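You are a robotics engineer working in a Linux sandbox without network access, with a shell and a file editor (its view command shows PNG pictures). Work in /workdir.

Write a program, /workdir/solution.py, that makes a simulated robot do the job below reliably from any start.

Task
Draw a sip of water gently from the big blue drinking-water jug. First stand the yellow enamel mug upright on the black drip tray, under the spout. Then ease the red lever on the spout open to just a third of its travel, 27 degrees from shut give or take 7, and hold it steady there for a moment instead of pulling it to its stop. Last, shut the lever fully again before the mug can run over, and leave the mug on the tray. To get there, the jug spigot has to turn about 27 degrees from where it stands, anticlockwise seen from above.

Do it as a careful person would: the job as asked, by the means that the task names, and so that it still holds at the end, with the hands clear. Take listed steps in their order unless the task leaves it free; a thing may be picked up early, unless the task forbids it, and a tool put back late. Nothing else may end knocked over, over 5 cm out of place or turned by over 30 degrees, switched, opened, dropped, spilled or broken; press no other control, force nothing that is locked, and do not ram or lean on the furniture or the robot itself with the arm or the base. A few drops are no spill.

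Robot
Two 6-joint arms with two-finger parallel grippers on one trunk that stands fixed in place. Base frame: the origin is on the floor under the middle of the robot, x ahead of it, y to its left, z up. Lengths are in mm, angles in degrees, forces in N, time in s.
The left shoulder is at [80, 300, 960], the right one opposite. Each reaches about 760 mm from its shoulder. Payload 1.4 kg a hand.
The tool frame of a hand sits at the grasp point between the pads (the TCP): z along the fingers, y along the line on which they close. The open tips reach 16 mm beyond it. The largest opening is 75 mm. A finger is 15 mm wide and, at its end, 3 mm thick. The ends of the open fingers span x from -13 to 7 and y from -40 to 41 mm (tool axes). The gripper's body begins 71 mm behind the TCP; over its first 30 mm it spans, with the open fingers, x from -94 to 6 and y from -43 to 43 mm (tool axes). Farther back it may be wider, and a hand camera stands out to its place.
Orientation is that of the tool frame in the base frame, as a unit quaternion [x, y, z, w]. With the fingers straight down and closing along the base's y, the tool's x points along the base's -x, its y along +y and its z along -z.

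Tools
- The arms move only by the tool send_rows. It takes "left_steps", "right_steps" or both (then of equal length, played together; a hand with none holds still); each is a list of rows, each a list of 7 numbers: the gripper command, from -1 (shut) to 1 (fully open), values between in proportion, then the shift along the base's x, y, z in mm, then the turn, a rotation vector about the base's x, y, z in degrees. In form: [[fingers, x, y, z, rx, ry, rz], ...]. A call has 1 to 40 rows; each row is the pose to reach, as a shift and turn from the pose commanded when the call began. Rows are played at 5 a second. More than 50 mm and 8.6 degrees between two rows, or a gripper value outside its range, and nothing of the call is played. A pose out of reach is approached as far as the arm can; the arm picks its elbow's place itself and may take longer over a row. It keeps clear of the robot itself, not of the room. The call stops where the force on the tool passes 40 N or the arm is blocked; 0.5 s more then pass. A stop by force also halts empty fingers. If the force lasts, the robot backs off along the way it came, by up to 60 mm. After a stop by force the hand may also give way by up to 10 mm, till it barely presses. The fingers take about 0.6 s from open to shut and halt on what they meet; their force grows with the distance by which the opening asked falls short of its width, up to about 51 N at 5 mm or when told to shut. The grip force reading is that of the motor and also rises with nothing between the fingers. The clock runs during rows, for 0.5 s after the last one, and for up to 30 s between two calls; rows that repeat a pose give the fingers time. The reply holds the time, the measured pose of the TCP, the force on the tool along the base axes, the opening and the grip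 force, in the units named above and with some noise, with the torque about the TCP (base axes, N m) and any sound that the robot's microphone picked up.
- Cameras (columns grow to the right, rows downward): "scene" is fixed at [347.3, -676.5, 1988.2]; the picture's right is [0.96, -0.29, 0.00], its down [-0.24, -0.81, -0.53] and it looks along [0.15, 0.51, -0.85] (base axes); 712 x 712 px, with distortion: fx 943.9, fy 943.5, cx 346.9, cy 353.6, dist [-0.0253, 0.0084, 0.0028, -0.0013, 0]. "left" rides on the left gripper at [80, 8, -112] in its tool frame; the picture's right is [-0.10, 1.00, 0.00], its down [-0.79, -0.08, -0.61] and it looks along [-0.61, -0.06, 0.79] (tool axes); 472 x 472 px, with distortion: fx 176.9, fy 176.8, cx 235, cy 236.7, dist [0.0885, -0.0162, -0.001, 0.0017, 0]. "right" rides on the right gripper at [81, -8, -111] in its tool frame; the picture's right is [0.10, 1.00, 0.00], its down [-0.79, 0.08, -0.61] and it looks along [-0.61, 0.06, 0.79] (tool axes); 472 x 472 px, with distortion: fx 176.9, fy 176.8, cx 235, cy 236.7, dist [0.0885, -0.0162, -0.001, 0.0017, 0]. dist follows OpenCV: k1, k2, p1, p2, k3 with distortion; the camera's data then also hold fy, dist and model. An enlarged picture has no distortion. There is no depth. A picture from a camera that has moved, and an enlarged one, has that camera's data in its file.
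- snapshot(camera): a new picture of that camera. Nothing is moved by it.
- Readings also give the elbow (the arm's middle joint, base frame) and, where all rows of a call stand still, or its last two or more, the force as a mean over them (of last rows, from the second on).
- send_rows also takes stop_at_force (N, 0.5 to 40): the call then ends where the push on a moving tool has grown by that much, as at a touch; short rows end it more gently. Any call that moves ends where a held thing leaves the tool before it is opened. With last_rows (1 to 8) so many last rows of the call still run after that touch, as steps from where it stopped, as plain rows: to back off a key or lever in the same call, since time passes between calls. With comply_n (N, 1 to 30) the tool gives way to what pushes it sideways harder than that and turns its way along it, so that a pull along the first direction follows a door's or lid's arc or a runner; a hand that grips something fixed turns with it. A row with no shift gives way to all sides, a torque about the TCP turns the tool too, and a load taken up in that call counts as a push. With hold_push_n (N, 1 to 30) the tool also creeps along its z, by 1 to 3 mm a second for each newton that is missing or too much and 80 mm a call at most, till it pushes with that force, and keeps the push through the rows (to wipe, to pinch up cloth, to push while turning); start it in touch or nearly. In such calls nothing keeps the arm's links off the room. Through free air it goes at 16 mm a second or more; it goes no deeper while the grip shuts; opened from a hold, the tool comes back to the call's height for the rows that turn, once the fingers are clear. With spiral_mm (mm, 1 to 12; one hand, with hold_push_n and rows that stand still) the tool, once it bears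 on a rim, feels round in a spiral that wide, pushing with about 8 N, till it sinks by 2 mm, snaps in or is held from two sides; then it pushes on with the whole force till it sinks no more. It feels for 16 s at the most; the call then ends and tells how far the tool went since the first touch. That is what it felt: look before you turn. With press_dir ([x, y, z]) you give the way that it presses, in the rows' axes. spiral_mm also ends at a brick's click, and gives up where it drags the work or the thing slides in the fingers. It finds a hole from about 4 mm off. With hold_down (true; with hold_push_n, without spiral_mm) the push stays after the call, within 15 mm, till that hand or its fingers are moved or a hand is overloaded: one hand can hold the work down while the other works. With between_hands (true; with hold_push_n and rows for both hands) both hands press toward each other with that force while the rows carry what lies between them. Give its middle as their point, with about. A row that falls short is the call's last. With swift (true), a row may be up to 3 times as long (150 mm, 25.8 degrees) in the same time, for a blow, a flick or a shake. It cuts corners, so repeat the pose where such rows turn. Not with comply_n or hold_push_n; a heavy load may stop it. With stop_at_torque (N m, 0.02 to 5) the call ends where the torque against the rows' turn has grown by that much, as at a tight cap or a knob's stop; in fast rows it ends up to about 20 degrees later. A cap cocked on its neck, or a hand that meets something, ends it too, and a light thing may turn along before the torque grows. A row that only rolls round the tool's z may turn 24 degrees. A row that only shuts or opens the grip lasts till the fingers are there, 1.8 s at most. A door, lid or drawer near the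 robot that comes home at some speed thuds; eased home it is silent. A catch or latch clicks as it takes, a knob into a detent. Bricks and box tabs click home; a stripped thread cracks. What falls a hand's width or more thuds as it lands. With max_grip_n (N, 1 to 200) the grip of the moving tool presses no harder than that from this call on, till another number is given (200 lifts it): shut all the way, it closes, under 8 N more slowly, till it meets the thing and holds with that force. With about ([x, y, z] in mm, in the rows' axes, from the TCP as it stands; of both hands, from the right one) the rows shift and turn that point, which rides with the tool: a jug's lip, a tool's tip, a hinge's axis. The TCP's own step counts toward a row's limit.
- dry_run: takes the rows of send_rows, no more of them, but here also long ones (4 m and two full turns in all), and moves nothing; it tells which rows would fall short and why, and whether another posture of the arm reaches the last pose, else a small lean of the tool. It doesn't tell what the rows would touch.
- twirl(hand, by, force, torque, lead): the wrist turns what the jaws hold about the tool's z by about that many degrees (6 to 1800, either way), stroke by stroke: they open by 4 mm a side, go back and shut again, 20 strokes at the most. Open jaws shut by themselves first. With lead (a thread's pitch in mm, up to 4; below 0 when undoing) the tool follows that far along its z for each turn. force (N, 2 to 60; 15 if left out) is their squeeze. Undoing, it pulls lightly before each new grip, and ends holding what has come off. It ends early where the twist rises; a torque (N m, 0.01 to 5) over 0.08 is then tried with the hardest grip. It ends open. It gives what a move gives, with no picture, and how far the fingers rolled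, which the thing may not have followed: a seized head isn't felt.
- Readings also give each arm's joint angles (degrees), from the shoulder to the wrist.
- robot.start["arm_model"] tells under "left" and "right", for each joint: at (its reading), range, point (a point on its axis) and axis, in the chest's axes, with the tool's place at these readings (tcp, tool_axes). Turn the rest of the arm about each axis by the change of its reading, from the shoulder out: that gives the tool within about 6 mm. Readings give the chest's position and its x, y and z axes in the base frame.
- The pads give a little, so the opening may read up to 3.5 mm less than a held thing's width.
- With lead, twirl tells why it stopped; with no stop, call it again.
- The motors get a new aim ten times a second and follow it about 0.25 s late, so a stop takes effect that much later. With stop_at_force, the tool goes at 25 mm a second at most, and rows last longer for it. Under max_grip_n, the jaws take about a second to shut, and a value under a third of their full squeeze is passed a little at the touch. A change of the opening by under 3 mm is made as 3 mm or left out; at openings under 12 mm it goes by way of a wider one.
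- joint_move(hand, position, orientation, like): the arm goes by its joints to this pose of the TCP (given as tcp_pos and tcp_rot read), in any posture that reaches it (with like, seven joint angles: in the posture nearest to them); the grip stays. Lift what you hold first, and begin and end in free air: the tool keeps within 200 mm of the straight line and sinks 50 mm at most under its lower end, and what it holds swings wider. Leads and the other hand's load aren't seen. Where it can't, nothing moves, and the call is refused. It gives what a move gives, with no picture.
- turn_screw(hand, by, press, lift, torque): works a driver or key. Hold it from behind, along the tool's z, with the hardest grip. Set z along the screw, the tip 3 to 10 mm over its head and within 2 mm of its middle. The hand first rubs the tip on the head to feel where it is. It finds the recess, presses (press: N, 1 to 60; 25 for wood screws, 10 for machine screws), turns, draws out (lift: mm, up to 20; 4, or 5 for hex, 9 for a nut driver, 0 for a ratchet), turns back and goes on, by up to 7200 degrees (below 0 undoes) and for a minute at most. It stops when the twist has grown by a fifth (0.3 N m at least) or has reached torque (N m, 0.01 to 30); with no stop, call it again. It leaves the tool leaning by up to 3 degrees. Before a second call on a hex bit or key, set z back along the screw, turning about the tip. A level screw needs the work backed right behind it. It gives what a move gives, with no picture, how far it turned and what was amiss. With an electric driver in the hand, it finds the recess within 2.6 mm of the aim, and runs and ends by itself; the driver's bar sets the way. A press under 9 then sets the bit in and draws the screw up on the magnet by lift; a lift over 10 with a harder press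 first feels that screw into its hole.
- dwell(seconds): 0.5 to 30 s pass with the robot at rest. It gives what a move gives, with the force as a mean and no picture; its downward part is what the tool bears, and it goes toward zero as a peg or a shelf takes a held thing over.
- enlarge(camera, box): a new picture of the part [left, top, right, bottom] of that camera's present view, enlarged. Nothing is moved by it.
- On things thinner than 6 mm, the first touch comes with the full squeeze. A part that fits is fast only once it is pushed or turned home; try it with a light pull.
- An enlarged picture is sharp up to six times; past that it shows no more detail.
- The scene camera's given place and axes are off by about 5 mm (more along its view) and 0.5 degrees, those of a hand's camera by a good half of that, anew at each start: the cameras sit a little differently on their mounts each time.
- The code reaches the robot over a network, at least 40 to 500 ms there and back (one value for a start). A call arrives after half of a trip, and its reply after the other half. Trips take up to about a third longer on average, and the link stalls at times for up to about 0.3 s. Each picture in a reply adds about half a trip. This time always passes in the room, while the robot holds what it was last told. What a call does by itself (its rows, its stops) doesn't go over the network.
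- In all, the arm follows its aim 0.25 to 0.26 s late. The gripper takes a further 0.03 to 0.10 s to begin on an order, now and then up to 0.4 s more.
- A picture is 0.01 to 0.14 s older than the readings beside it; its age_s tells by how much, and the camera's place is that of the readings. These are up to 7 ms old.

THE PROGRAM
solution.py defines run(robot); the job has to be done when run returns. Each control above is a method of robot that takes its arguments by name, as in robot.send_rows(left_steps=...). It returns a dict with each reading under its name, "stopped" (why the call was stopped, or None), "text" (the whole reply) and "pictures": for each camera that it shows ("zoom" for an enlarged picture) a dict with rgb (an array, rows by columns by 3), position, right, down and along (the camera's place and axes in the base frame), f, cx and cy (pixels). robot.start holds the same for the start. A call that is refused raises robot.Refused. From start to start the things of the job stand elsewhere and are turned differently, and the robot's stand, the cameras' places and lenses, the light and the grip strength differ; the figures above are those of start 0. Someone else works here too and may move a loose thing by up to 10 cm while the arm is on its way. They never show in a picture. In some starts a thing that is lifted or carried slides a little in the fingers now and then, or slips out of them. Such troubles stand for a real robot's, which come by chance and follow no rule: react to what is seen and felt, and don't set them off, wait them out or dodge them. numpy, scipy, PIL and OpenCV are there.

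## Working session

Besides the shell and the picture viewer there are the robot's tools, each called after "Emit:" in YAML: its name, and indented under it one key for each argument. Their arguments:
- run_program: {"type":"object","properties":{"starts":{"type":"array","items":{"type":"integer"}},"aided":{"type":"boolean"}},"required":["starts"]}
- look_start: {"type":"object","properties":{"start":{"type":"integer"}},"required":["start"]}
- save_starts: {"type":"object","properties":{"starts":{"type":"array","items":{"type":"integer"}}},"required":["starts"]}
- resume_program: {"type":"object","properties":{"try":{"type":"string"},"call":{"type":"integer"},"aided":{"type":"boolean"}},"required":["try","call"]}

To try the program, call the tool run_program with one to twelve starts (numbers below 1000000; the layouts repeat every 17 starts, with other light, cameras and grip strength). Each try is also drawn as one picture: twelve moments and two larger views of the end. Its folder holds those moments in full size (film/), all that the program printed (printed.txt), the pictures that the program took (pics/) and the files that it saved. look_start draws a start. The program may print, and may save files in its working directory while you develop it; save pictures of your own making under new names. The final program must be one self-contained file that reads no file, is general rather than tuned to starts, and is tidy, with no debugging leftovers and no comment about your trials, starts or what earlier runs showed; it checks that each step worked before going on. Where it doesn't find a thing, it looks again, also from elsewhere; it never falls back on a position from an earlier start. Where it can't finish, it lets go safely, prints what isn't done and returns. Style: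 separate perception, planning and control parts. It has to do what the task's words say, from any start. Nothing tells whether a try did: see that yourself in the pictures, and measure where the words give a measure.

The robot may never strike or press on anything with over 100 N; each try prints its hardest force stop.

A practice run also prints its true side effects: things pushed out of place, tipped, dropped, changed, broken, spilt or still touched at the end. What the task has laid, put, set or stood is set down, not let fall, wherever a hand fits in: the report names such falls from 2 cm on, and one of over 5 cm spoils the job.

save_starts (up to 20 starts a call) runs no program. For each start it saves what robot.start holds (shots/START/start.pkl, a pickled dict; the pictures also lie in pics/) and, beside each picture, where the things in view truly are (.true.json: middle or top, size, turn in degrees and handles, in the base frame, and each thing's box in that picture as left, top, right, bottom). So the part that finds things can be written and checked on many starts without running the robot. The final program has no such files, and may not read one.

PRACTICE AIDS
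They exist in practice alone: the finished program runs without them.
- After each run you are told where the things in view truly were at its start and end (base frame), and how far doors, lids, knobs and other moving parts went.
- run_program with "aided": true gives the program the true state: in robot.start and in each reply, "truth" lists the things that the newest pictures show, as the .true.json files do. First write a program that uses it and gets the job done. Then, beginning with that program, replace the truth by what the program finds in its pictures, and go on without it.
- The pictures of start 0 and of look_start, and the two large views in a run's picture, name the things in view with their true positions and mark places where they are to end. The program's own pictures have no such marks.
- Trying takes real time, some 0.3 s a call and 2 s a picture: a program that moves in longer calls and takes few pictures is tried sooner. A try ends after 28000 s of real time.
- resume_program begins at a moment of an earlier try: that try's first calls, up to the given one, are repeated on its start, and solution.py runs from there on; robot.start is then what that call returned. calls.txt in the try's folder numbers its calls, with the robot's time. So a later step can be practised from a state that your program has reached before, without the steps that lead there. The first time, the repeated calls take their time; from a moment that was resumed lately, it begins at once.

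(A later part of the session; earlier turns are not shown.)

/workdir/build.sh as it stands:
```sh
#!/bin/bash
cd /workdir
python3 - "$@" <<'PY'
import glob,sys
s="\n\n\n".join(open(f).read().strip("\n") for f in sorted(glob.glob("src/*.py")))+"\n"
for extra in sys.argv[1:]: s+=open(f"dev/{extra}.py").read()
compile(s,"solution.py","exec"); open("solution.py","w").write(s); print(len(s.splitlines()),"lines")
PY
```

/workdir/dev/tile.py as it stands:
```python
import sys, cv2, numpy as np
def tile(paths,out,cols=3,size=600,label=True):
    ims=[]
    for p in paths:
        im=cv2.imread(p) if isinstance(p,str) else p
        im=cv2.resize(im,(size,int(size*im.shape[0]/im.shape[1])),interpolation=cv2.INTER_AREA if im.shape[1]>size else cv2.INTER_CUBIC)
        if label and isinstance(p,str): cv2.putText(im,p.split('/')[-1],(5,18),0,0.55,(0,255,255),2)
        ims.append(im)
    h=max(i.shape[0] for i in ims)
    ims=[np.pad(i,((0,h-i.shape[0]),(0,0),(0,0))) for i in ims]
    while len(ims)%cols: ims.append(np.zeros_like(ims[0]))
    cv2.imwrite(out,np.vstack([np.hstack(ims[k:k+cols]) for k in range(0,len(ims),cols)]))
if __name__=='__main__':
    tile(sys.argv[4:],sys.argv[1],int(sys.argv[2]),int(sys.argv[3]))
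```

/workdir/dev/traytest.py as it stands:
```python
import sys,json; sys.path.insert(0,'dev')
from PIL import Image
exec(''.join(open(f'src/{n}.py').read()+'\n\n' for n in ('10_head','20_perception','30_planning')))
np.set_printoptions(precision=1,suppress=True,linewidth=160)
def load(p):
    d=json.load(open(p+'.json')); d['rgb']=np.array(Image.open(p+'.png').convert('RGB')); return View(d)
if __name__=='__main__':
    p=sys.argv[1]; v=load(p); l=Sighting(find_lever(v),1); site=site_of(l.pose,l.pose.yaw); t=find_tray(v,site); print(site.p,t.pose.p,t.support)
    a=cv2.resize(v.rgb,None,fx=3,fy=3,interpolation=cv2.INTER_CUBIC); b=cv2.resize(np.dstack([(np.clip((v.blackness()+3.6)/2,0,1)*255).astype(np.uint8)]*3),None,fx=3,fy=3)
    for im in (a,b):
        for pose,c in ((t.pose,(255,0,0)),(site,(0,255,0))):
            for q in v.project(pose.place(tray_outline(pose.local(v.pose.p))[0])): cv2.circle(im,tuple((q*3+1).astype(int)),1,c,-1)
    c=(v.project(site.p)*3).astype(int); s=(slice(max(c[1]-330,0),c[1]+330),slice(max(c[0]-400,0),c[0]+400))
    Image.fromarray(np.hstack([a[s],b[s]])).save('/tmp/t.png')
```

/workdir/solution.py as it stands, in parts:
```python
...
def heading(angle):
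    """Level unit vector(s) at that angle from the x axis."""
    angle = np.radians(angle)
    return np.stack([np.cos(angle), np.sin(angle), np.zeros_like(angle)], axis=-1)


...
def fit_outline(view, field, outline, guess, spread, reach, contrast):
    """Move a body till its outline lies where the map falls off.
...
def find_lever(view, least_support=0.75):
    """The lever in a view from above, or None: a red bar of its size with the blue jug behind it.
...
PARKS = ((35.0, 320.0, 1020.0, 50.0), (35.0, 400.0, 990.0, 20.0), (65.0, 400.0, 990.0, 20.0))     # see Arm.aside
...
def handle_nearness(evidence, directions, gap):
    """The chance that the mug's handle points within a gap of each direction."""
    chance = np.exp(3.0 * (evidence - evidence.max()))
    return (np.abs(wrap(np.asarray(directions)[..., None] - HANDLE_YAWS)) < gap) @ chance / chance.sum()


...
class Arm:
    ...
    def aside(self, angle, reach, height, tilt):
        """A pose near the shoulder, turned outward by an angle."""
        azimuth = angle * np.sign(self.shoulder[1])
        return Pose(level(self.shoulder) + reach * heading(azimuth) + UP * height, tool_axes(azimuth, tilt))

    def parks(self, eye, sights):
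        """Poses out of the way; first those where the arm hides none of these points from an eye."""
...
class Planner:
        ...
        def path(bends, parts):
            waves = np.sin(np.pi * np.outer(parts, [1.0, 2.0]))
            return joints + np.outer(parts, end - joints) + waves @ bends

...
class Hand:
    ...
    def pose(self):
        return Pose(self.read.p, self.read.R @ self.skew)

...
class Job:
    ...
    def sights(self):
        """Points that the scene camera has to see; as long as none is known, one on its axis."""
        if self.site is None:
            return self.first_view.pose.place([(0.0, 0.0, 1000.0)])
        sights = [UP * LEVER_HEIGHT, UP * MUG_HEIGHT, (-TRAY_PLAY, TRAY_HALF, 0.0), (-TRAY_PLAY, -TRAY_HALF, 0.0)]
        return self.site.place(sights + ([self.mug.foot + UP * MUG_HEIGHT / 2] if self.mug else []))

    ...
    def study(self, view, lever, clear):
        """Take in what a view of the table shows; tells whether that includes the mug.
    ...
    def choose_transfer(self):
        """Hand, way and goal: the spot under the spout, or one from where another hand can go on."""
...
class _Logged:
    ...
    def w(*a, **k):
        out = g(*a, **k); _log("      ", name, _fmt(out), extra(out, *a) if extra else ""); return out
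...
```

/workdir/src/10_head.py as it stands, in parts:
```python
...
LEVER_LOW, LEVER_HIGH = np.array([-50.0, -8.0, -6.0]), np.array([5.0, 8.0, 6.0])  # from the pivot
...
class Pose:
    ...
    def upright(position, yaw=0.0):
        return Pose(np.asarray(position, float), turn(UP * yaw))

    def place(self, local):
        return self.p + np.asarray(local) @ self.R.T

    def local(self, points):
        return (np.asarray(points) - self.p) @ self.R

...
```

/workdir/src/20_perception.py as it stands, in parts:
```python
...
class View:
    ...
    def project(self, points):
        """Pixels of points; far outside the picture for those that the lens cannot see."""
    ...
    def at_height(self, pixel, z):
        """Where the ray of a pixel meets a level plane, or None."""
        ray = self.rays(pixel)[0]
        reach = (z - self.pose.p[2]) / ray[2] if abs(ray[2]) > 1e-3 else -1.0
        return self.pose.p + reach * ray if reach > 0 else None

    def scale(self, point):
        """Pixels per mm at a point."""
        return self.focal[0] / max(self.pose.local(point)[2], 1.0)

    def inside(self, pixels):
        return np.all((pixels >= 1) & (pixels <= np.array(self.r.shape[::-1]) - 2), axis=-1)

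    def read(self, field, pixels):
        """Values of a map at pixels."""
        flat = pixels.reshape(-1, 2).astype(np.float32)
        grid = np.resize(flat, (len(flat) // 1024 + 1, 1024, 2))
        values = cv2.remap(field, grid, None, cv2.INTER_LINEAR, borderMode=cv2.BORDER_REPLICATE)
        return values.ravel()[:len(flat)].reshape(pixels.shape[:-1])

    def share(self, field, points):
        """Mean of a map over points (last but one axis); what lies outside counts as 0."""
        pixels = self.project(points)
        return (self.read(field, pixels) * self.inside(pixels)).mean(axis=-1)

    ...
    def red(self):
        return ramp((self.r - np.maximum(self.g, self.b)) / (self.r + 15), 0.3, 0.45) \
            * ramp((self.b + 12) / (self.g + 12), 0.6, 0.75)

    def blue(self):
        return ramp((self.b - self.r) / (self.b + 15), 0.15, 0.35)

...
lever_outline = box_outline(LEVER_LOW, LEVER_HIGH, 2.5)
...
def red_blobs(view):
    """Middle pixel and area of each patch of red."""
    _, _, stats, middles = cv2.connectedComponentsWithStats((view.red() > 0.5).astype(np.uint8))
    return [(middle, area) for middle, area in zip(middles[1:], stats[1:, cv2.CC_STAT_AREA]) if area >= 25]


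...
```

```bash
cd /workdir; cat > /tmp/e.py <<'E'
import json,glob,numpy as np,collections
D=collections.defaultdict(set)
for k in range(57):
    T=[]
    for f in glob.glob(f'shots/{k}/pics/*.true.json'): T+=json.load(open(f))['things']
    s=[x for x in T if x['name']=='jug spigot'][0]['pivot']; s=np.array([s[0]-10,s[1],800])
    for x in T:
        if x['name'] in('enamel mug',) or 'centre' not in x: continue
        c=np.array(x['centre'])-s
        D[x['name']].add((int(round(c[0],-1)),int(round(c[1],-1)),int(c[2]),tuple(x.get('size',())), x.get('foot_top_z',[0,x.get('top_z',800)])[1]-800))
for n,v in D.items(): print(n,sorted(v)[:4],len(v))
E
python3 /tmp/e.py; grep -n "see_mug\|find_mug\|note_mug\|choose" runs/023_start208/log.txt | cut -c1-220 | head -20; grep -n -B14 -A8 "STOP" runs/023_start9/log.txt | cut -c1-260
```

```text
jug spigot [(-10, 0, 248, (), 0)] 1
burger bun [(-150, 360, 35, (), 57.0), (-140, 480, 35, (), 57.0)] 2
bread board [(-100, 420, 7, (260.0, 240.0, 14.0), 14.0)] 1
corn cob [(-20, 360, 38, (86.0, 47.0, 47.0), 61.0), (-20, 480, 38, (86.0, 47.0, 47.0), 61.0)] 2
drip tray [(0, 0, 6, (170.0, 170.0, 12.0), 12.0)] 1
egg [(180, 460, 21, (56.0, 43.0, 42.0), 42.0), (200, 380, 21, (56.0, 43.0, 42.0), 42.0)] 2
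enamel bowl [(320, 380, 28, (150.0, 146.0, 56.0), 56.0)] 1
3:       find_mug [280.6  70.  802. ] rv[0. 0. 0.] s0.84 
4:       note_mug None foot[-201.7   90.7    0. ] h156.0(1.4) sureFalse
12:       find_mug [280.5  70.  802. ] rv[0. 0. 0.] s0.83 
13:       note_mug None foot[-201.9   90.4    0. ] h156.0(2.4) sureTrue
14:       choose_transfer right Transfer(cost=np.float64(5.651715280667105), side=-1, tilt=68.0, pick_azimuth=np.float64(75.0), place_azimuth=np.float64(40.0)) [ 0. -0.  0.] 
27: 15 snapshot  face_mug>see_mug>view                      | MUG [284.8  72.1 840. ] y156 t0 z800.0 | T[475. -10.] | LEV 0.0
28:       find_mug [284.4  75.2 807.6] rv[-0.6 -1.2  0. ] s0.97 
29:       see_mug [282.4  76.2 808.2] rv[-0.2 -0.4  0. ] arg156.0 skew[ 0.3  0.4 -2.5]
30:       note_mug None foot[-184.5   84.1    0. ] h156.0(4.5) sureTrue
33: 18 snapshot  meet_mug>see_mug>view                      | MUG [288.5 152.5 840. ] y154 t0 z800.0 | T[475. -10.] | LEV 0.0
34:       find_mug None 
41:       find_mug [286.1 152.6 802. ] rv[0. 0. 0.] s0.80 
42:       note_mug None foot[-197.6  173.     0. ] h148.0(1.4) sureTrue
43:       choose_transfer right Transfer(cost=np.float64(4.188087140359279), side=-1, tilt=68.0, pick_azimuth=np.float64(60.0), place_azimuth=np.float64(40.0)) [ 0. -0.  0.] 
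46: 25 snapshot  face_mug>see_mug>view                      | MUG [288.5 152.5 840. ] y154 t0 z800.0 | T[475. -10.] | LEV 0.0
47:       find_mug [282.2 159.7 813.6] rv[2.  0.2 0. ] s0.96 
48:       see_mug [282.5 156.5 811.5] rv[0.6 0.1 0. ] arg152.0 skew[ 0.6  1.5 -3.2]
49:       note_mug None foot[-185.6  164.4    0. ] h152.0(4.5) sureTrue
52: 28 snapshot  meet_mug>see_mug>view                      | MUG [288.5 152.5 840. ] y154 t0 z800.0 | T[475. -10.] | LEV 0.0
53:       find_mug [283.4 155.9 812.5] rv[ 0.6 -0.6  0. ] s0.80 
40-       see_mug [304.  143.6 820.5] rv[ 0.3 -0.1  0. ] arg-4.0 skew[-0.2  4.7 -0.1]
41- 22 send_rows _run_code>move_mug>grip                    t39.4 r n3 d[0. 0. 0.] p[269.4 156.9 899.6] az69.8 tilt72.3 roll-0.2 w5.4 F[-1.1 -3.4  2.4] | MUG [312.5 138.  840. ] y-3 t0 z800.0 | T[475. -10.] | LEV 0.0
42- 23 snapshot  carry_mug>check_hold>view                  | MUG [312.5 138.  840. ] y-3 t0 z800.0 | T[475. -10.] | LEV 0.0
43-       check_hold [ 72.3 -37.1  30.8] rv[ 67.9 -96.7 -44.5] world [305.5 145.1 821.1] lean 0.7
44- 24 send_rows move_mug>carry_mug>move                    t40.9 r n3 d[-1.1 -2.3 21.3] p[267.4 152.4 903.7] az69.7 tilt70.6 roll0.2 w5.0 F[-0.1  0.1 -4.8] | MUG [309.5 133.7 842. ] y-2 t1 z801.0 | T[475. -10.] | LEV 0.0
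45- 25 send_rows move_mug>carry_mug>move                    t42.2 r n3 d[ 1.2  2.6 17. ] p[267.5 153.9 916.9] az69.4 tilt72.0 roll0.6 w5.0 F[ 0.9  0.6 -2.1] | MUG [309.5 137.3 855. ] y-1 t2 z813.0 | T[475. -10.] | LEV 0.0
46- 26 send_rows move_mug>carry_mug>move                    t43.1 r n1 d[1.1 1.1 3.8] p[268.1 153.8 918.5] az69.7 tilt72.3 roll0.2 w5.0 F[-0.2 -1.3 -4.3] | MUG [310.5 138.3 857. ] y-1 t2 z815.0 | T[475. -10.] | LEV 0.0
47- 27 snapshot  carry_mug>check_hold>view                  | MUG [310.5 138.3 857. ] y-1 t2 z815.0 | T[475. -10.] | LEV 0.0
48-       check_hold [ 71.7 -36.4  34.6] rv[ 69.2 -97.7 -43.1] world [304.3 145.7 838.8] lean 2.5
49- 28 send_rows move_mug>carry_mug>move                    t44.2 r n1 d[0.  0.  4.1] p[268.7 156.  926.6] az69.8 tilt73.0 roll0.2 w4.9 F[ 0.6  0.4 -4.8] | MUG [311.5 140.3 865. ] y-1 t3 z823.0 | T[475. -10.] | LEV 0.0
50- 29 send_rows move_mug>carry_mug>move                    t45.1 r n1 d[-0.1 -1.9 -4.2] p[267.5 155.2 925.4] az69.9 tilt72.6 roll0.2 w4.9 F[ 0.4 -0.4 -6. ] | MUG [310.5 140.3 864. ] y-1 t3 z822.0 | T[475. -10.] | LEV 0.0
51- 30 send_rows move_mug>carry_mug>move                    t47.0 r n6 d[ 27.1 -38.3  -2.7] p[295.3 119.2 923.4] az65.1 tilt72.7 roll0.0 w4.9 F[ 1.1  2.1 -1.9] | MUG [334.6 102.7 864. ] y-5 t3 z822.0 | T[475. -10.] | LEV 0.0
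52- 31 snapshot  carry_mug>check_hold>view                  | MUG [334.6 102.7 864. ] y-5 t3 z822.0 | T[475. -10.] | LEV 0.0
53-       check_hold [ 71.3 -36.4  35.2] rv[ 69.6 -98.1 -42.7] world [331.3 109.1 844. ] lean 3.6
54: 32 send_rows move_mug>carry_mug>move                    t49.2 r n6 d[ 25.4 -37.2   5.7] p[321.6  84.7 937.7] az59.7 tilt74.1 roll-0.4 w0.0 F[ 0.7  2.7 -0.1] | MUG [364.5  89.7 843. ] y-2 t27 z775.0 | T[476. -10.] | LEV 0.0 !!STOP stopped in row 6 (right ha
55- 33 send_rows move_mug>leave_mug>grip                    t50.6 r n3 d[0. 0. 0.] p[321.3  84.6 936.8] az59.8 tilt73.9 roll-0.3 w30.1 F[-0.1  0.6 -1. ] | MUG [336.3  71.  840. ] y31 t0 z800.0 | T[477. -11.] | LEV 0.0
56- 34 send_rows move_mug>leave_mug>move                    t51.7 r n2 d[ 0.3  0.1 11.9] p[320.7  83.6 941.7] az59.7 tilt73.4 roll-0.2 w30.1 F[ 0.3 -0.2 -3.3] | MUG [336.3  71.  840. ] y31 t0 z800.0 | T[477. -11.] | LEV 0.0
57- 35 send_rows move_mug>leave_mug>move                    t52.6 r n1 d[0.9 1.1 7. ] p[321.2  84.1 949.8] az59.8 tilt74.2 roll-0.3 w30.1 F[ 0.1  0.1 -0.1] | MUG [336.3  71.  840. ] y31 t0 z800.0 | T[477. -11.] | LEV 0.0
58- 36 send_rows move_mug>leave_mug>move                    t54.1 r n4 d[-11.6 -20.2  13.9] p[312.2  68.3 971.1] az59.6 tilt75.5 roll-0.4 w30.1 F[ 1.6  3.2 -1.9] | MUG [336.3  71.  840. ] y31 t0 z800.0 | T[477. -11.] | LEV 0.0
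59- 37 send_rows move_mug>leave_mug>move                    t55.2 r n2 d[-2.6 -4.4 -7.4] p[308.9  63.9 962.8] az59.7 tilt73.9 roll-0.5 w30.1 F[ 1.7  2.7 -0.8] | MUG [336.3  71.  840. ] y31 t0 z800.0 | T[477. -11.] | LEV 0.0
60- 38 send_rows move_mug>leave_mug>move                    t57.6 r n9 d[-29.8 -52.8  36.9] p[ 280.1   11.2 1003.2] az59.8 tilt74.3 roll-0.4 w30.1 F[1.6 3.7 1.1] | MUG [336.3  71.  840. ] y31 t0 z800.0 | T[477. -11.] | LEV 0.0
61- 39 send_rows survey>park>travel                         t66.0 r n36 d[ -31.4 -674.1  -13.9] p[ 248.4 -664.6  987.7] az-64.7 tilt24.9 roll-0.3 w74.7 F[-1.6  3.7 -1.1] | MUG [336.3  71.  840. ] y31 t0 z800.0 | T[477. -11.] | LEV 0.0
62- 40 snapshot  _run_code>survey>scene                     | MUG [336.3  71.  840. ] y31 t0 z800.0 | T[477. -11.] | LEV 0.0
```

View /workdir/runs/023_start208/film.png

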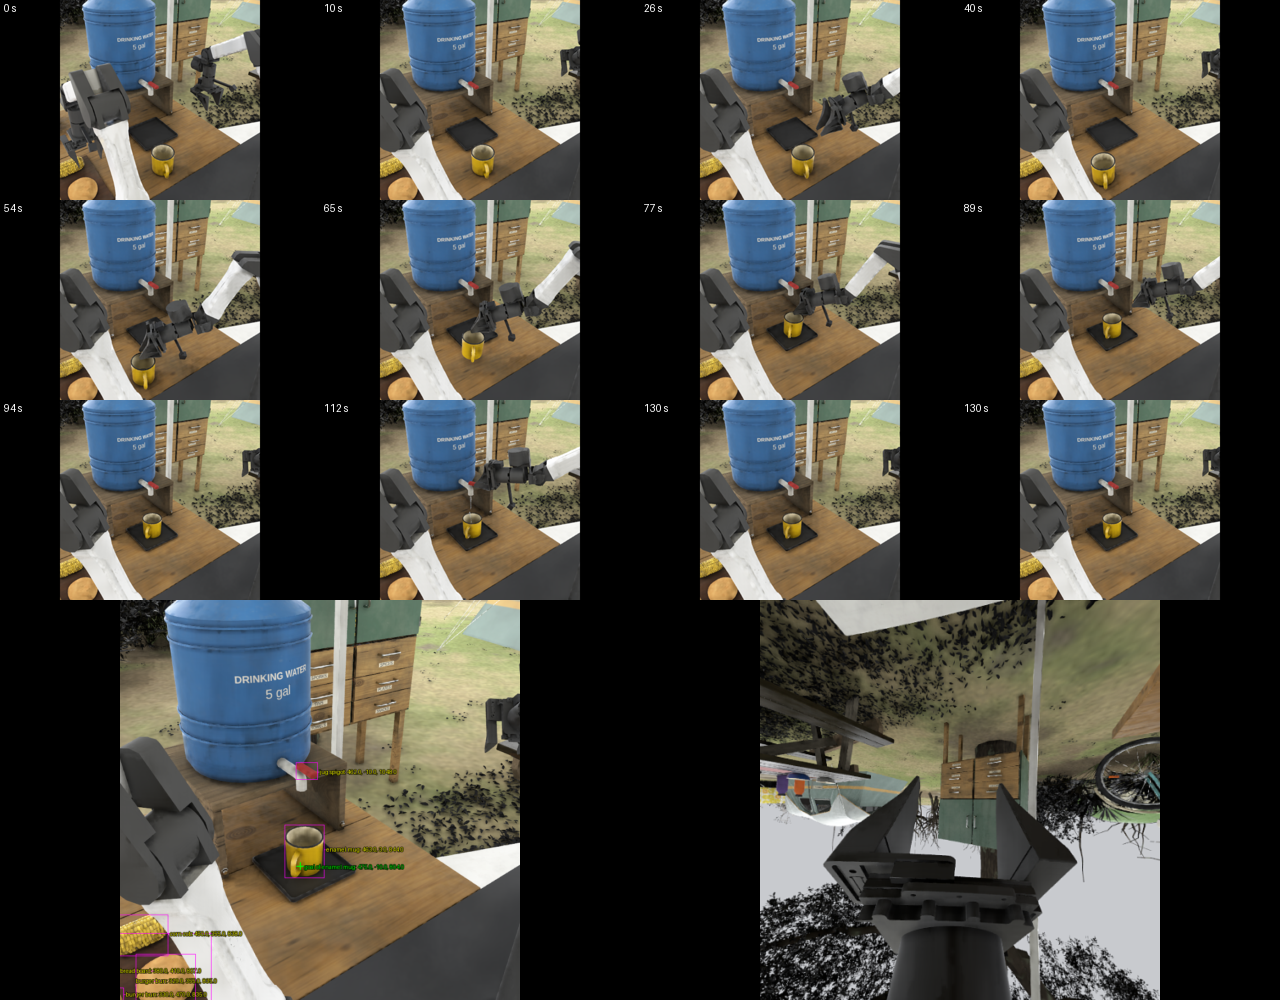

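Emit:
save_starts:
  starts: [500,501,502,503,504,505,506,507,508,509,510,511,512,513,514,515,516,517,518,519]

```text
shots/500: start.pkl, pics/000_scene.true.json, pics/000_right.true.json, pics/000_left.true.json
shots/501: start.pkl, pics/000_scene.true.json, pics/000_right.true.json, pics/000_left.true.json
shots/502: start.pkl, pics/000_scene.true.json, pics/000_right.true.json, pics/000_left.true.json
shots/503: start.pkl, pics/000_scene.true.json, pics/000_right.true.json, pics/000_left.true.json
shots/504: start.pkl, pics/000_scene.true.json, pics/000_right.true.json, pics/000_left.true.json
shots/505: start.pkl, pics/000_scene.true.json, pics/000_right.true.json, pics/000_left.true.json
shots/506: start.pkl, pics/000_scene.true.json, pics/000_right.true.json, pics/000_left.true.json
shots/507: start.pkl, pics/000_scene.true.json, pics/000_right.true.json, pics/000_left.true.json
shots/508: start.pkl, pics/000_scene.true.json, pics/000_right.true.json, pics/000_left.true.json
shots/509: start.pkl, pics/000_scene.true.json, pics/000_right.true.json, pics/000_left.true.json
shots/510: start.pkl, pics/000_scene.true.json, pics/000_right.true.json, pics/000_left.true.json
shots/511: start.pkl, pics/000_scene.true.json, pics/000_right.true.json, pics/000_left.true.json
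shots/512: start.pkl, pics/000_scene.true.json, pics/000_right.true.json, pics/000_left.true.json
shots/513: start.pkl, pics/000_scene.true.json, pics/000_right.true.json, pics/000_left.true.json
shots/514: start.pkl, pics/000_scene.true.json, pics/000_right.true.json, pics/000_left.true.json
shots/515: start.pkl, pics/000_scene.true.json, pics/000_right.true.json, pics/000_left.true.json
shots/516: start.pkl, pics/000_scene.true.json, pics/000_right.true.json, pics/000_left.true.json
shots/517: start.pkl, pics/000_scene.true.json, pics/000_right.true.json, pics/000_left.true.json
shots/518: start.pkl, pics/000_scene.true.json, pics/000_right.true.json, pics/000_left.true.json
shots/519: start.pkl, pics/000_scene.true.json, pics/000_right.true.json, pics/000_left.true.json
```

Emit:
save_starts:
  starts: [520,521,522,523,524,525,526,527,528,529,530,531,532,533,534,535,536,537,538,539]

```text
shots/520: start.pkl, pics/000_scene.true.json, pics/000_right.true.json, pics/000_left.true.json
shots/521: start.pkl, pics/000_scene.true.json, pics/000_right.true.json, pics/000_left.true.json
shots/522: start.pkl, pics/000_scene.true.json, pics/000_right.true.json, pics/000_left.true.json
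shots/523: start.pkl, pics/000_scene.true.json, pics/000_right.true.json, pics/000_left.true.json
shots/524: start.pkl, pics/000_scene.true.json, pics/000_right.true.json, pics/000_left.true.json
shots/525: start.pkl, pics/000_scene.true.json, pics/000_right.true.json, pics/000_left.true.json
shots/526: start.pkl, pics/000_scene.true.json, pics/000_right.true.json, pics/000_left.true.json
shots/527: start.pkl, pics/000_scene.true.json, pics/000_right.true.json, pics/000_left.true.json
shots/528: start.pkl, pics/000_scene.true.json, pics/000_right.true.json, pics/000_left.true.json
shots/529: start.pkl, pics/000_scene.true.json, pics/000_right.true.json, pics/000_left.true.json
shots/530: start.pkl, pics/000_scene.true.json, pics/000_right.true.json, pics/000_left.true.json
shots/531: start.pkl, pics/000_scene.true.json, pics/000_right.true.json, pics/000_left.true.json
shots/532: start.pkl, pics/000_scene.true.json, pics/000_right.true.json, pics/000_left.true.json
shots/533: start.pkl, pics/000_scene.true.json, pics/000_right.true.json, pics/000_left.true.json
shots/534: start.pkl, pics/000_scene.true.json, pics/000_right.true.json, pics/000_left.true.json
shots/535: start.pkl, pics/000_scene.true.json, pics/000_right.true.json, pics/000_left.true.json
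shots/536: start.pkl, pics/000_scene.true.json, pics/000_right.true.json, pics/000_left.true.json
shots/537: start.pkl, pics/000_scene.true.json, pics/000_right.true.json, pics/000_left.true.json
shots/538: start.pkl, pics/000_scene.true.json, pics/000_right.true.json, pics/000_left.true.json
shots/539: start.pkl, pics/000_scene.true.json, pics/000_right.true.json, pics/000_left.true.json
```

Emit:
save_starts:
  starts: [540,541,542,543,544,545,546,547,548,549,550,551,552,553,554,555,556,557,558,559]

```text
shots/540: start.pkl, pics/000_scene.true.json, pics/000_right.true.json, pics/000_left.true.json
shots/541: start.pkl, pics/000_scene.true.json, pics/000_right.true.json, pics/000_left.true.json
shots/542: start.pkl, pics/000_scene.true.json, pics/000_right.true.json, pics/000_left.true.json
shots/543: start.pkl, pics/000_scene.true.json, pics/000_right.true.json, pics/000_left.true.json
shots/544: start.pkl, pics/000_scene.true.json, pics/000_right.true.json, pics/000_left.true.json
shots/545: start.pkl, pics/000_scene.true.json, pics/000_right.true.json, pics/000_left.true.json
shots/546: start.pkl, pics/000_scene.true.json, pics/000_right.true.json, pics/000_left.true.json
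shots/547: start.pkl, pics/000_scene.true.json, pics/000_right.true.json, pics/000_left.true.json
shots/548: start.pkl, pics/000_scene.true.json, pics/000_right.true.json, pics/000_left.true.json
shots/549: start.pkl, pics/000_scene.true.json, pics/000_right.true.json, pics/000_left.true.json
shots/550: start.pkl, pics/000_scene.true.json, pics/000_right.true.json, pics/000_left.true.json
shots/551: start.pkl, pics/000_scene.true.json, pics/000_right.true.json, pics/000_left.true.json
shots/552: start.pkl, pics/000_scene.true.json, pics/000_right.true.json, pics/000_left.true.json
shots/553: start.pkl, pics/000_scene.true.json, pics/000_right.true.json, pics/000_left.true.json
shots/554: start.pkl, pics/000_scene.true.json, pics/000_right.true.json, pics/000_left.true.json
shots/555: start.pkl, pics/000_scene.true.json, pics/000_right.true.json, pics/000_left.true.json
shots/556: start.pkl, pics/000_scene.true.json, pics/000_right.true.json, pics/000_left.true.json
shots/557: start.pkl, pics/000_scene.true.json, pics/000_right.true.json, pics/000_left.true.json
shots/558: start.pkl, pics/000_scene.true.json, pics/000_right.true.json, pics/000_left.true.json
shots/559: start.pkl, pics/000_scene.true.json, pics/000_right.true.json, pics/000_left.true.json
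```

Emit:
save_starts:
  starts: [560,561,562,563,564,565,566,567,568,569,570,571,572,573,574,575,576,577,578,579]

```text
shots/560: start.pkl, pics/000_scene.true.json, pics/000_right.true.json, pics/000_left.true.json
shots/561: start.pkl, pics/000_scene.true.json, pics/000_right.true.json, pics/000_left.true.json
shots/562: start.pkl, pics/000_scene.true.json, pics/000_right.true.json, pics/000_left.true.json
shots/563: start.pkl, pics/000_scene.true.json, pics/000_right.true.json, pics/000_left.true.json
shots/564: start.pkl, pics/000_scene.true.json, pics/000_right.true.json, pics/000_left.true.json
shots/565: start.pkl, pics/000_scene.true.json, pics/000_right.true.json, pics/000_left.true.json
shots/566: start.pkl, pics/000_scene.true.json, pics/000_right.true.json, pics/000_left.true.json
shots/567: start.pkl, pics/000_scene.true.json, pics/000_right.true.json, pics/000_left.true.json
shots/568: start.pkl, pics/000_scene.true.json, pics/000_right.true.json, pics/000_left.true.json
shots/569: start.pkl, pics/000_scene.true.json, pics/000_right.true.json, pics/000_left.true.json
shots/570: start.pkl, pics/000_scene.true.json, pics/000_right.true.json, pics/000_left.true.json
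shots/571: start.pkl, pics/000_scene.true.json, pics/000_right.true.json, pics/000_left.true.json
shots/572: start.pkl, pics/000_scene.true.json, pics/000_right.true.json, pics/000_left.true.json
shots/573: start.pkl, pics/000_scene.true.json, pics/000_right.true.json, pics/000_left.true.json
shots/574: start.pkl, pics/000_scene.true.json, pics/000_right.true.json, pics/000_left.true.json
shots/575: start.pkl, pics/000_scene.true.json, pics/000_right.true.json, pics/000_left.true.json
shots/576: start.pkl, pics/000_scene.true.json, pics/000_right.true.json, pics/000_left.true.json
shots/577: start.pkl, pics/000_scene.true.json, pics/000_right.true.json, pics/000_left.true.json
shots/578: start.pkl, pics/000_scene.true.json, pics/000_right.true.json, pics/000_left.true.json
shots/579: start.pkl, pics/000_scene.true.json, pics/000_right.true.json, pics/000_left.true.json
```

```bash
cd /workdir; ./build.sh; cat > dev/firstlook.py <<'E'
import sys,json,pickle; sys.path.insert(0,'.')
from solution import *
from multiprocessing import Pool
np.set_printoptions(precision=0,suppress=True,linewidth=200)
class R:
    Refused=KeyError
def one(k):
    r=R(); r.start=pickle.load(open(f'shots/{k}/start.pkl','rb')); j=Job(r); v=j.first_view
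    t={x['name']:x for x in json.load(open(f'shots/{k}/pics/000_scene.true.json'))['things'][::-1]}
    l=find_lever(v); flag=''
    if not l:
        l2=find_lever(v,0.3)
        return f"!! {k} cam{v.pose.p} no lever; loose: {l2 and (l2.p,l2.yaw)}"
    sup=fit_outline(v, v.r - v.g, lever_outline, l, (8, 8, 0, 0, 0, 15), 8.0, 10.0).support
    j.study(v,l,True)
    pv=np.array(t['jug spigot']['pivot']); s=np.array([pv[0]-10,pv[1],800])
    o=f"{k} cam{v.pose.p} lev{(l.p-pv)[:2]} yaw{l.yaw:.1f} s{sup:.2f}"
    if abs(l.yaw)>2.5 or sup<0.85: flag='!!'
    if j.tray:
        o+=f" tray{j.tray.p[:2]} {j.tray.yaw:.0f}"
        if np.abs(j.tray.p[:2]).max()>14: flag='!!'
    else: o+=' NO TRAY'; flag='!!'
    m=t.get('enamel mug')
    if j.mug and m:
        e=(j.mug.foot-(np.array(m['centre'])-19.5*heading(m['yaw'])-s))[:2]; h=handle_nearness(j.mug.handle,m['yaw'],25)
        o+=f" mug{e} handle {h:.2f}"
        if np.linalg.norm(e)>18 or h<0.15: flag='!!'
        try: hand,w,g=j.choose_transfer(); o+=f" {hand.name} {w.side} {w.tilt} {w.pick_azimuth} {w.place_azimuth} relay{np.linalg.norm(g)>50}"
        except Setback as e: o+=str(e); flag='!!'
    else: o+=f' mug found {bool(j.mug)} true {bool(m)}'; flag='!!'
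    pk=[]
    for hand in j.hands:
        p=hand.arm.parks(v.pose.p,j.sights())[0]; pk.append([i for i,c in enumerate(PARKS) if np.allclose(hand.arm.aside(*c).p,p.p)][0])
    return flag+' '+o+f' parks{pk}'
if __name__=='__main__':
    with Pool(2) as P: out=P.map(one,range(int(sys.argv[1]),int(sys.argv[2])))
    open('/tmp/firstlook.txt','w').write('\n'.join(out))
    for o in out:
        if o.startswith('!!') or 'parks[0, 0]' not in o or 'relayTrue' in o: print(o)
E
time python3 dev/firstlook.py 500 580
```

```text
1278 lines
!! 510 cam[ 262.  477. 1658.] lev[ 5. -0.] yaw-1.3 s1.00 tray[1. 2.] 1 mug found False true True parks[0, 0]
 514 cam[  150. -1353.  1830.] lev[-14. -16.] yaw-0.7 s1.00 tray[ 3. -1.] 1 mug[1. 1.] handle 0.31 right -1 68.0 80.0 40.0 relayFalse parks[2, 0]
!! 516 cam[ 629.  550. 1631.] no lever; loose: None
!! 520 cam[ 704.  572. 1612.] no lever; loose: None
!! 530 cam[ 224. -582. 1526.] lev[1. 2.] yaw-0.4 s1.00 tray[48.  3.] 3 mug[-2.  2.] handle 1.00 left -1 68.0 -15.0 -40.0 relayFalse parks[0, 0]
 536 cam[ -46.  369. 1666.] lev[-3.  4.] yaw-0.4 s1.00 tray[0. 2.] 0 mug[0. 1.] handle 1.00 right 1 68.0 70.0 45.0 relayFalse parks[0, 1]
 553 cam[ -59. -451. 1602.] lev[-1. -2.] yaw0.2 s1.00 tray[ 1. -1.] 0 mug[-1. -1.] handle 1.00 right 1 68.0 70.0 45.0 relayFalse parks[2, 0]
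!! 560 cam[ 147.  382. 1687.] lev[-3.  8.] yaw-0.6 s1.00 tray[-2.  3.] 0 mug found False true True parks[0, 0]
 565 cam[-101.  486. 1577.] lev[ 7. -1.] yaw-0.6 s1.00 tray[0. 1.] 1 mug[-4. -4.] handle 1.00 right -1 68.0 70.0 40.0 relayFalse parks[0, 2]
 570 cam[ -74.  375. 1643.] lev[2. 0.] yaw-0.3 s1.00 tray[-1.  2.] 0 mug[-3.  2.] handle 1.00 right 1 68.0 70.0 45.0 relayFalse parks[0, 1]
!! 572 cam[ 962. -596. 1442.] no lever; loose: None
!! 577 cam[ 562. -920. 1788.] lev[-2. -9.] yaw-2.8 s1.00 tray[-0.  4.] 3 mug[-7. -8.] handle 0.32 right -1 68.0 70.0 30.0 relayFalse parks[0, 0]
real	0m46.577s
user	1m26.704s
sys	0m0.828s
```

```bash
cd /workdir; python3 dev/tile.py /tmp/t.png 3 560 shots/{516,520,572,510,530,560}/pics/000_scene.png
```

```text
(no output)
```

View /tmp/t.png

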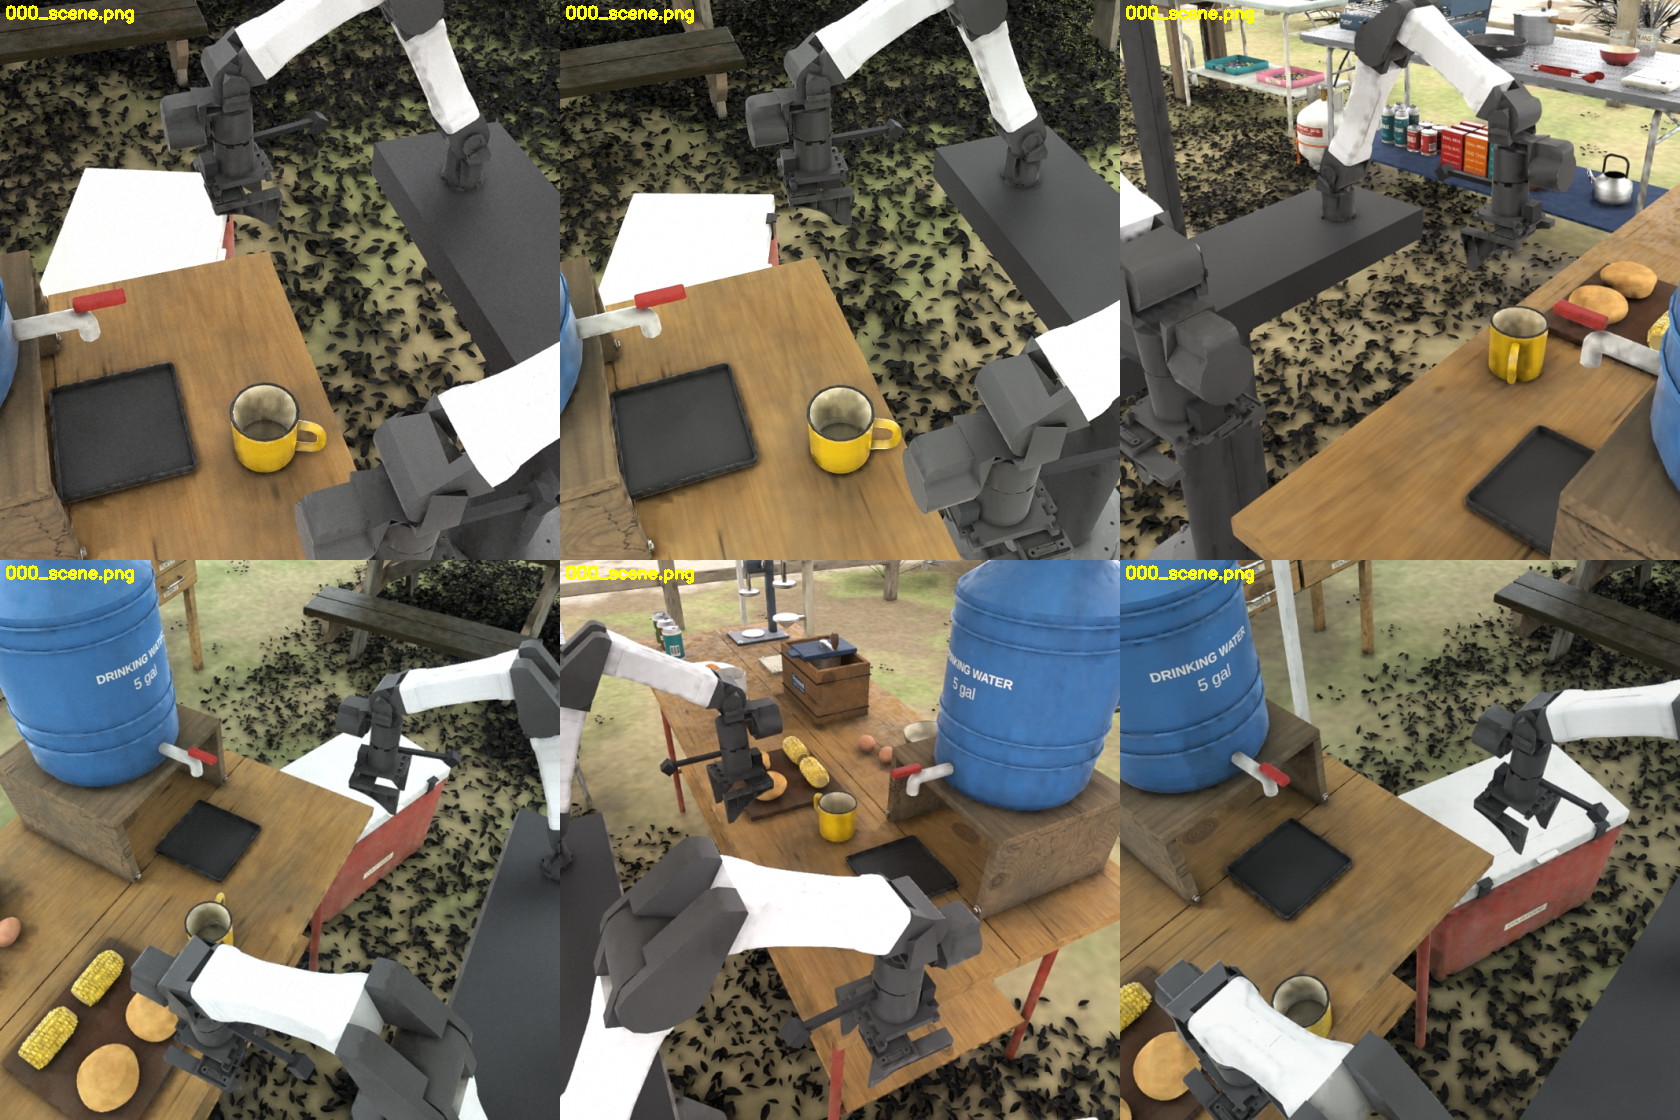

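```bash
cd /workdir; cat > /tmp/f.py <<'E'
exec(open('dev/traytest.py').read().split("if __name__")[0])
core = np.array([(x, y, 0.0) for x in np.linspace(LEVER_LOW[0] + 5, -5, 9) for y in (-4, 0, 4)])
jug = np.array([(x, y, z) for x in (85, 110) for y in (-40, 0, 40) for z in (-20, 20)], float)
ims=[]
for k in (516,520,572,577):
    view=load(f'shots/{k}/pics/000_scene'); red,blue=view.red(),view.blue()
    t={x['name']:x for x in json.load(open(f'shots/{k}/pics/000_scene.true.json'))['things'][::-1]}
    pv=np.array(t['jug spigot']['pivot'])+[0,0,6]
    for pixel,area in red_blobs(view):
        m=view.at_height(pixel,1048)
        if m is not None and np.linalg.norm(m-pv)<60:
            s=fit_outline(view, view.r - view.g, lever_outline, Pose.upright(m+[22.5,0,0]), (8, 8, 0, 0, 0, 15), 8.0, 10.0)
            print(k,area/view.scale(m)**2,s.pose.p-pv,s.pose.yaw,s.support,view.share(red,s.pose.place(core)),view.share(blue,s.pose.place(jug)),view.inside(view.project(s.pose.place(jug))).mean())
            im=cv2.resize(view.rgb,None,fx=3,fy=3,interpolation=cv2.INTER_CUBIC); im=cv2.copyMakeBorder(im,300,300,300,300,cv2.BORDER_CONSTANT)
            for q in view.project(s.pose.place(np.vstack([jug,lever_outline(s.pose.local(view.pose.p))[0]]))): cv2.circle(im,tuple((q*3+301).astype(int)),2,(0,255,0),-1)
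            c=(view.project(s.pose.p)*3+300).astype(int); ims.append(im[c[1]-250:c[1]+250,c[0]-400:c[0]+400])
Image.fromarray(np.vstack([np.hstack(ims[:2]),np.hstack(ims[2:4])])).save('/tmp/t.png')
E
python3 /tmp/f.py; awk '{print $0}' /tmp/firstlook.txt | grep -o "yaw[-0-9.]*" | sed 's/yaw//' | sort -n | tr '\n' ' '
```

```text
516 958.6519582979226 [-1.8 -5.3  0. ] 0.45273562774184223 1.0 1.0 0.083333336 0.08333333333333333
520 921.5502233856248 [ -4.4 -11.1   0. ] 0.6883391202871612 1.0 1.0 0.23280483 0.25
572 975.3735869873537 [-18.8  24.    0. ] -0.3886052942967068 0.9667636340213867 1.0 0.15393616 0.25
577 887.3872477142666 [-2.2 -8.3  0. ] -1.1304926216219569 1.0 1.0 1.0 1.0
-2.8 -2.2 -1.7 -1.5 -1.5 -1.5 -1.4 -1.4 -1.4 -1.4 -1.4 -1.3 -1.3 -1.3 -1.2 -1.1 -1.1 -1.0 -1.0 -0.9 -0.9 -0.9 -0.9 -0.9 -0.9 -0.9 -0.8 -0.8 -0.8 -0.7 -0.7 -0.6 -0.6 -0.6 -0.6 -0.6 -0.5 -0.5 -0.5 -0.4 -0.4 -0.4 -0.4 -0.4 -0.4 -0.4 -0.4 -0.4 -0.3 -0.3 -0.3 -0.3 -0.3 -0.3 -0.3 -0.2 -0.2 -0.2 -0.1 -0.1 -0.0 0.0 0.1 0.1 0.1 0.1 0.1 0.1 0.2 0.2 0.3 0.3 0.4 0.4 0.4 0.6 0.8 
```

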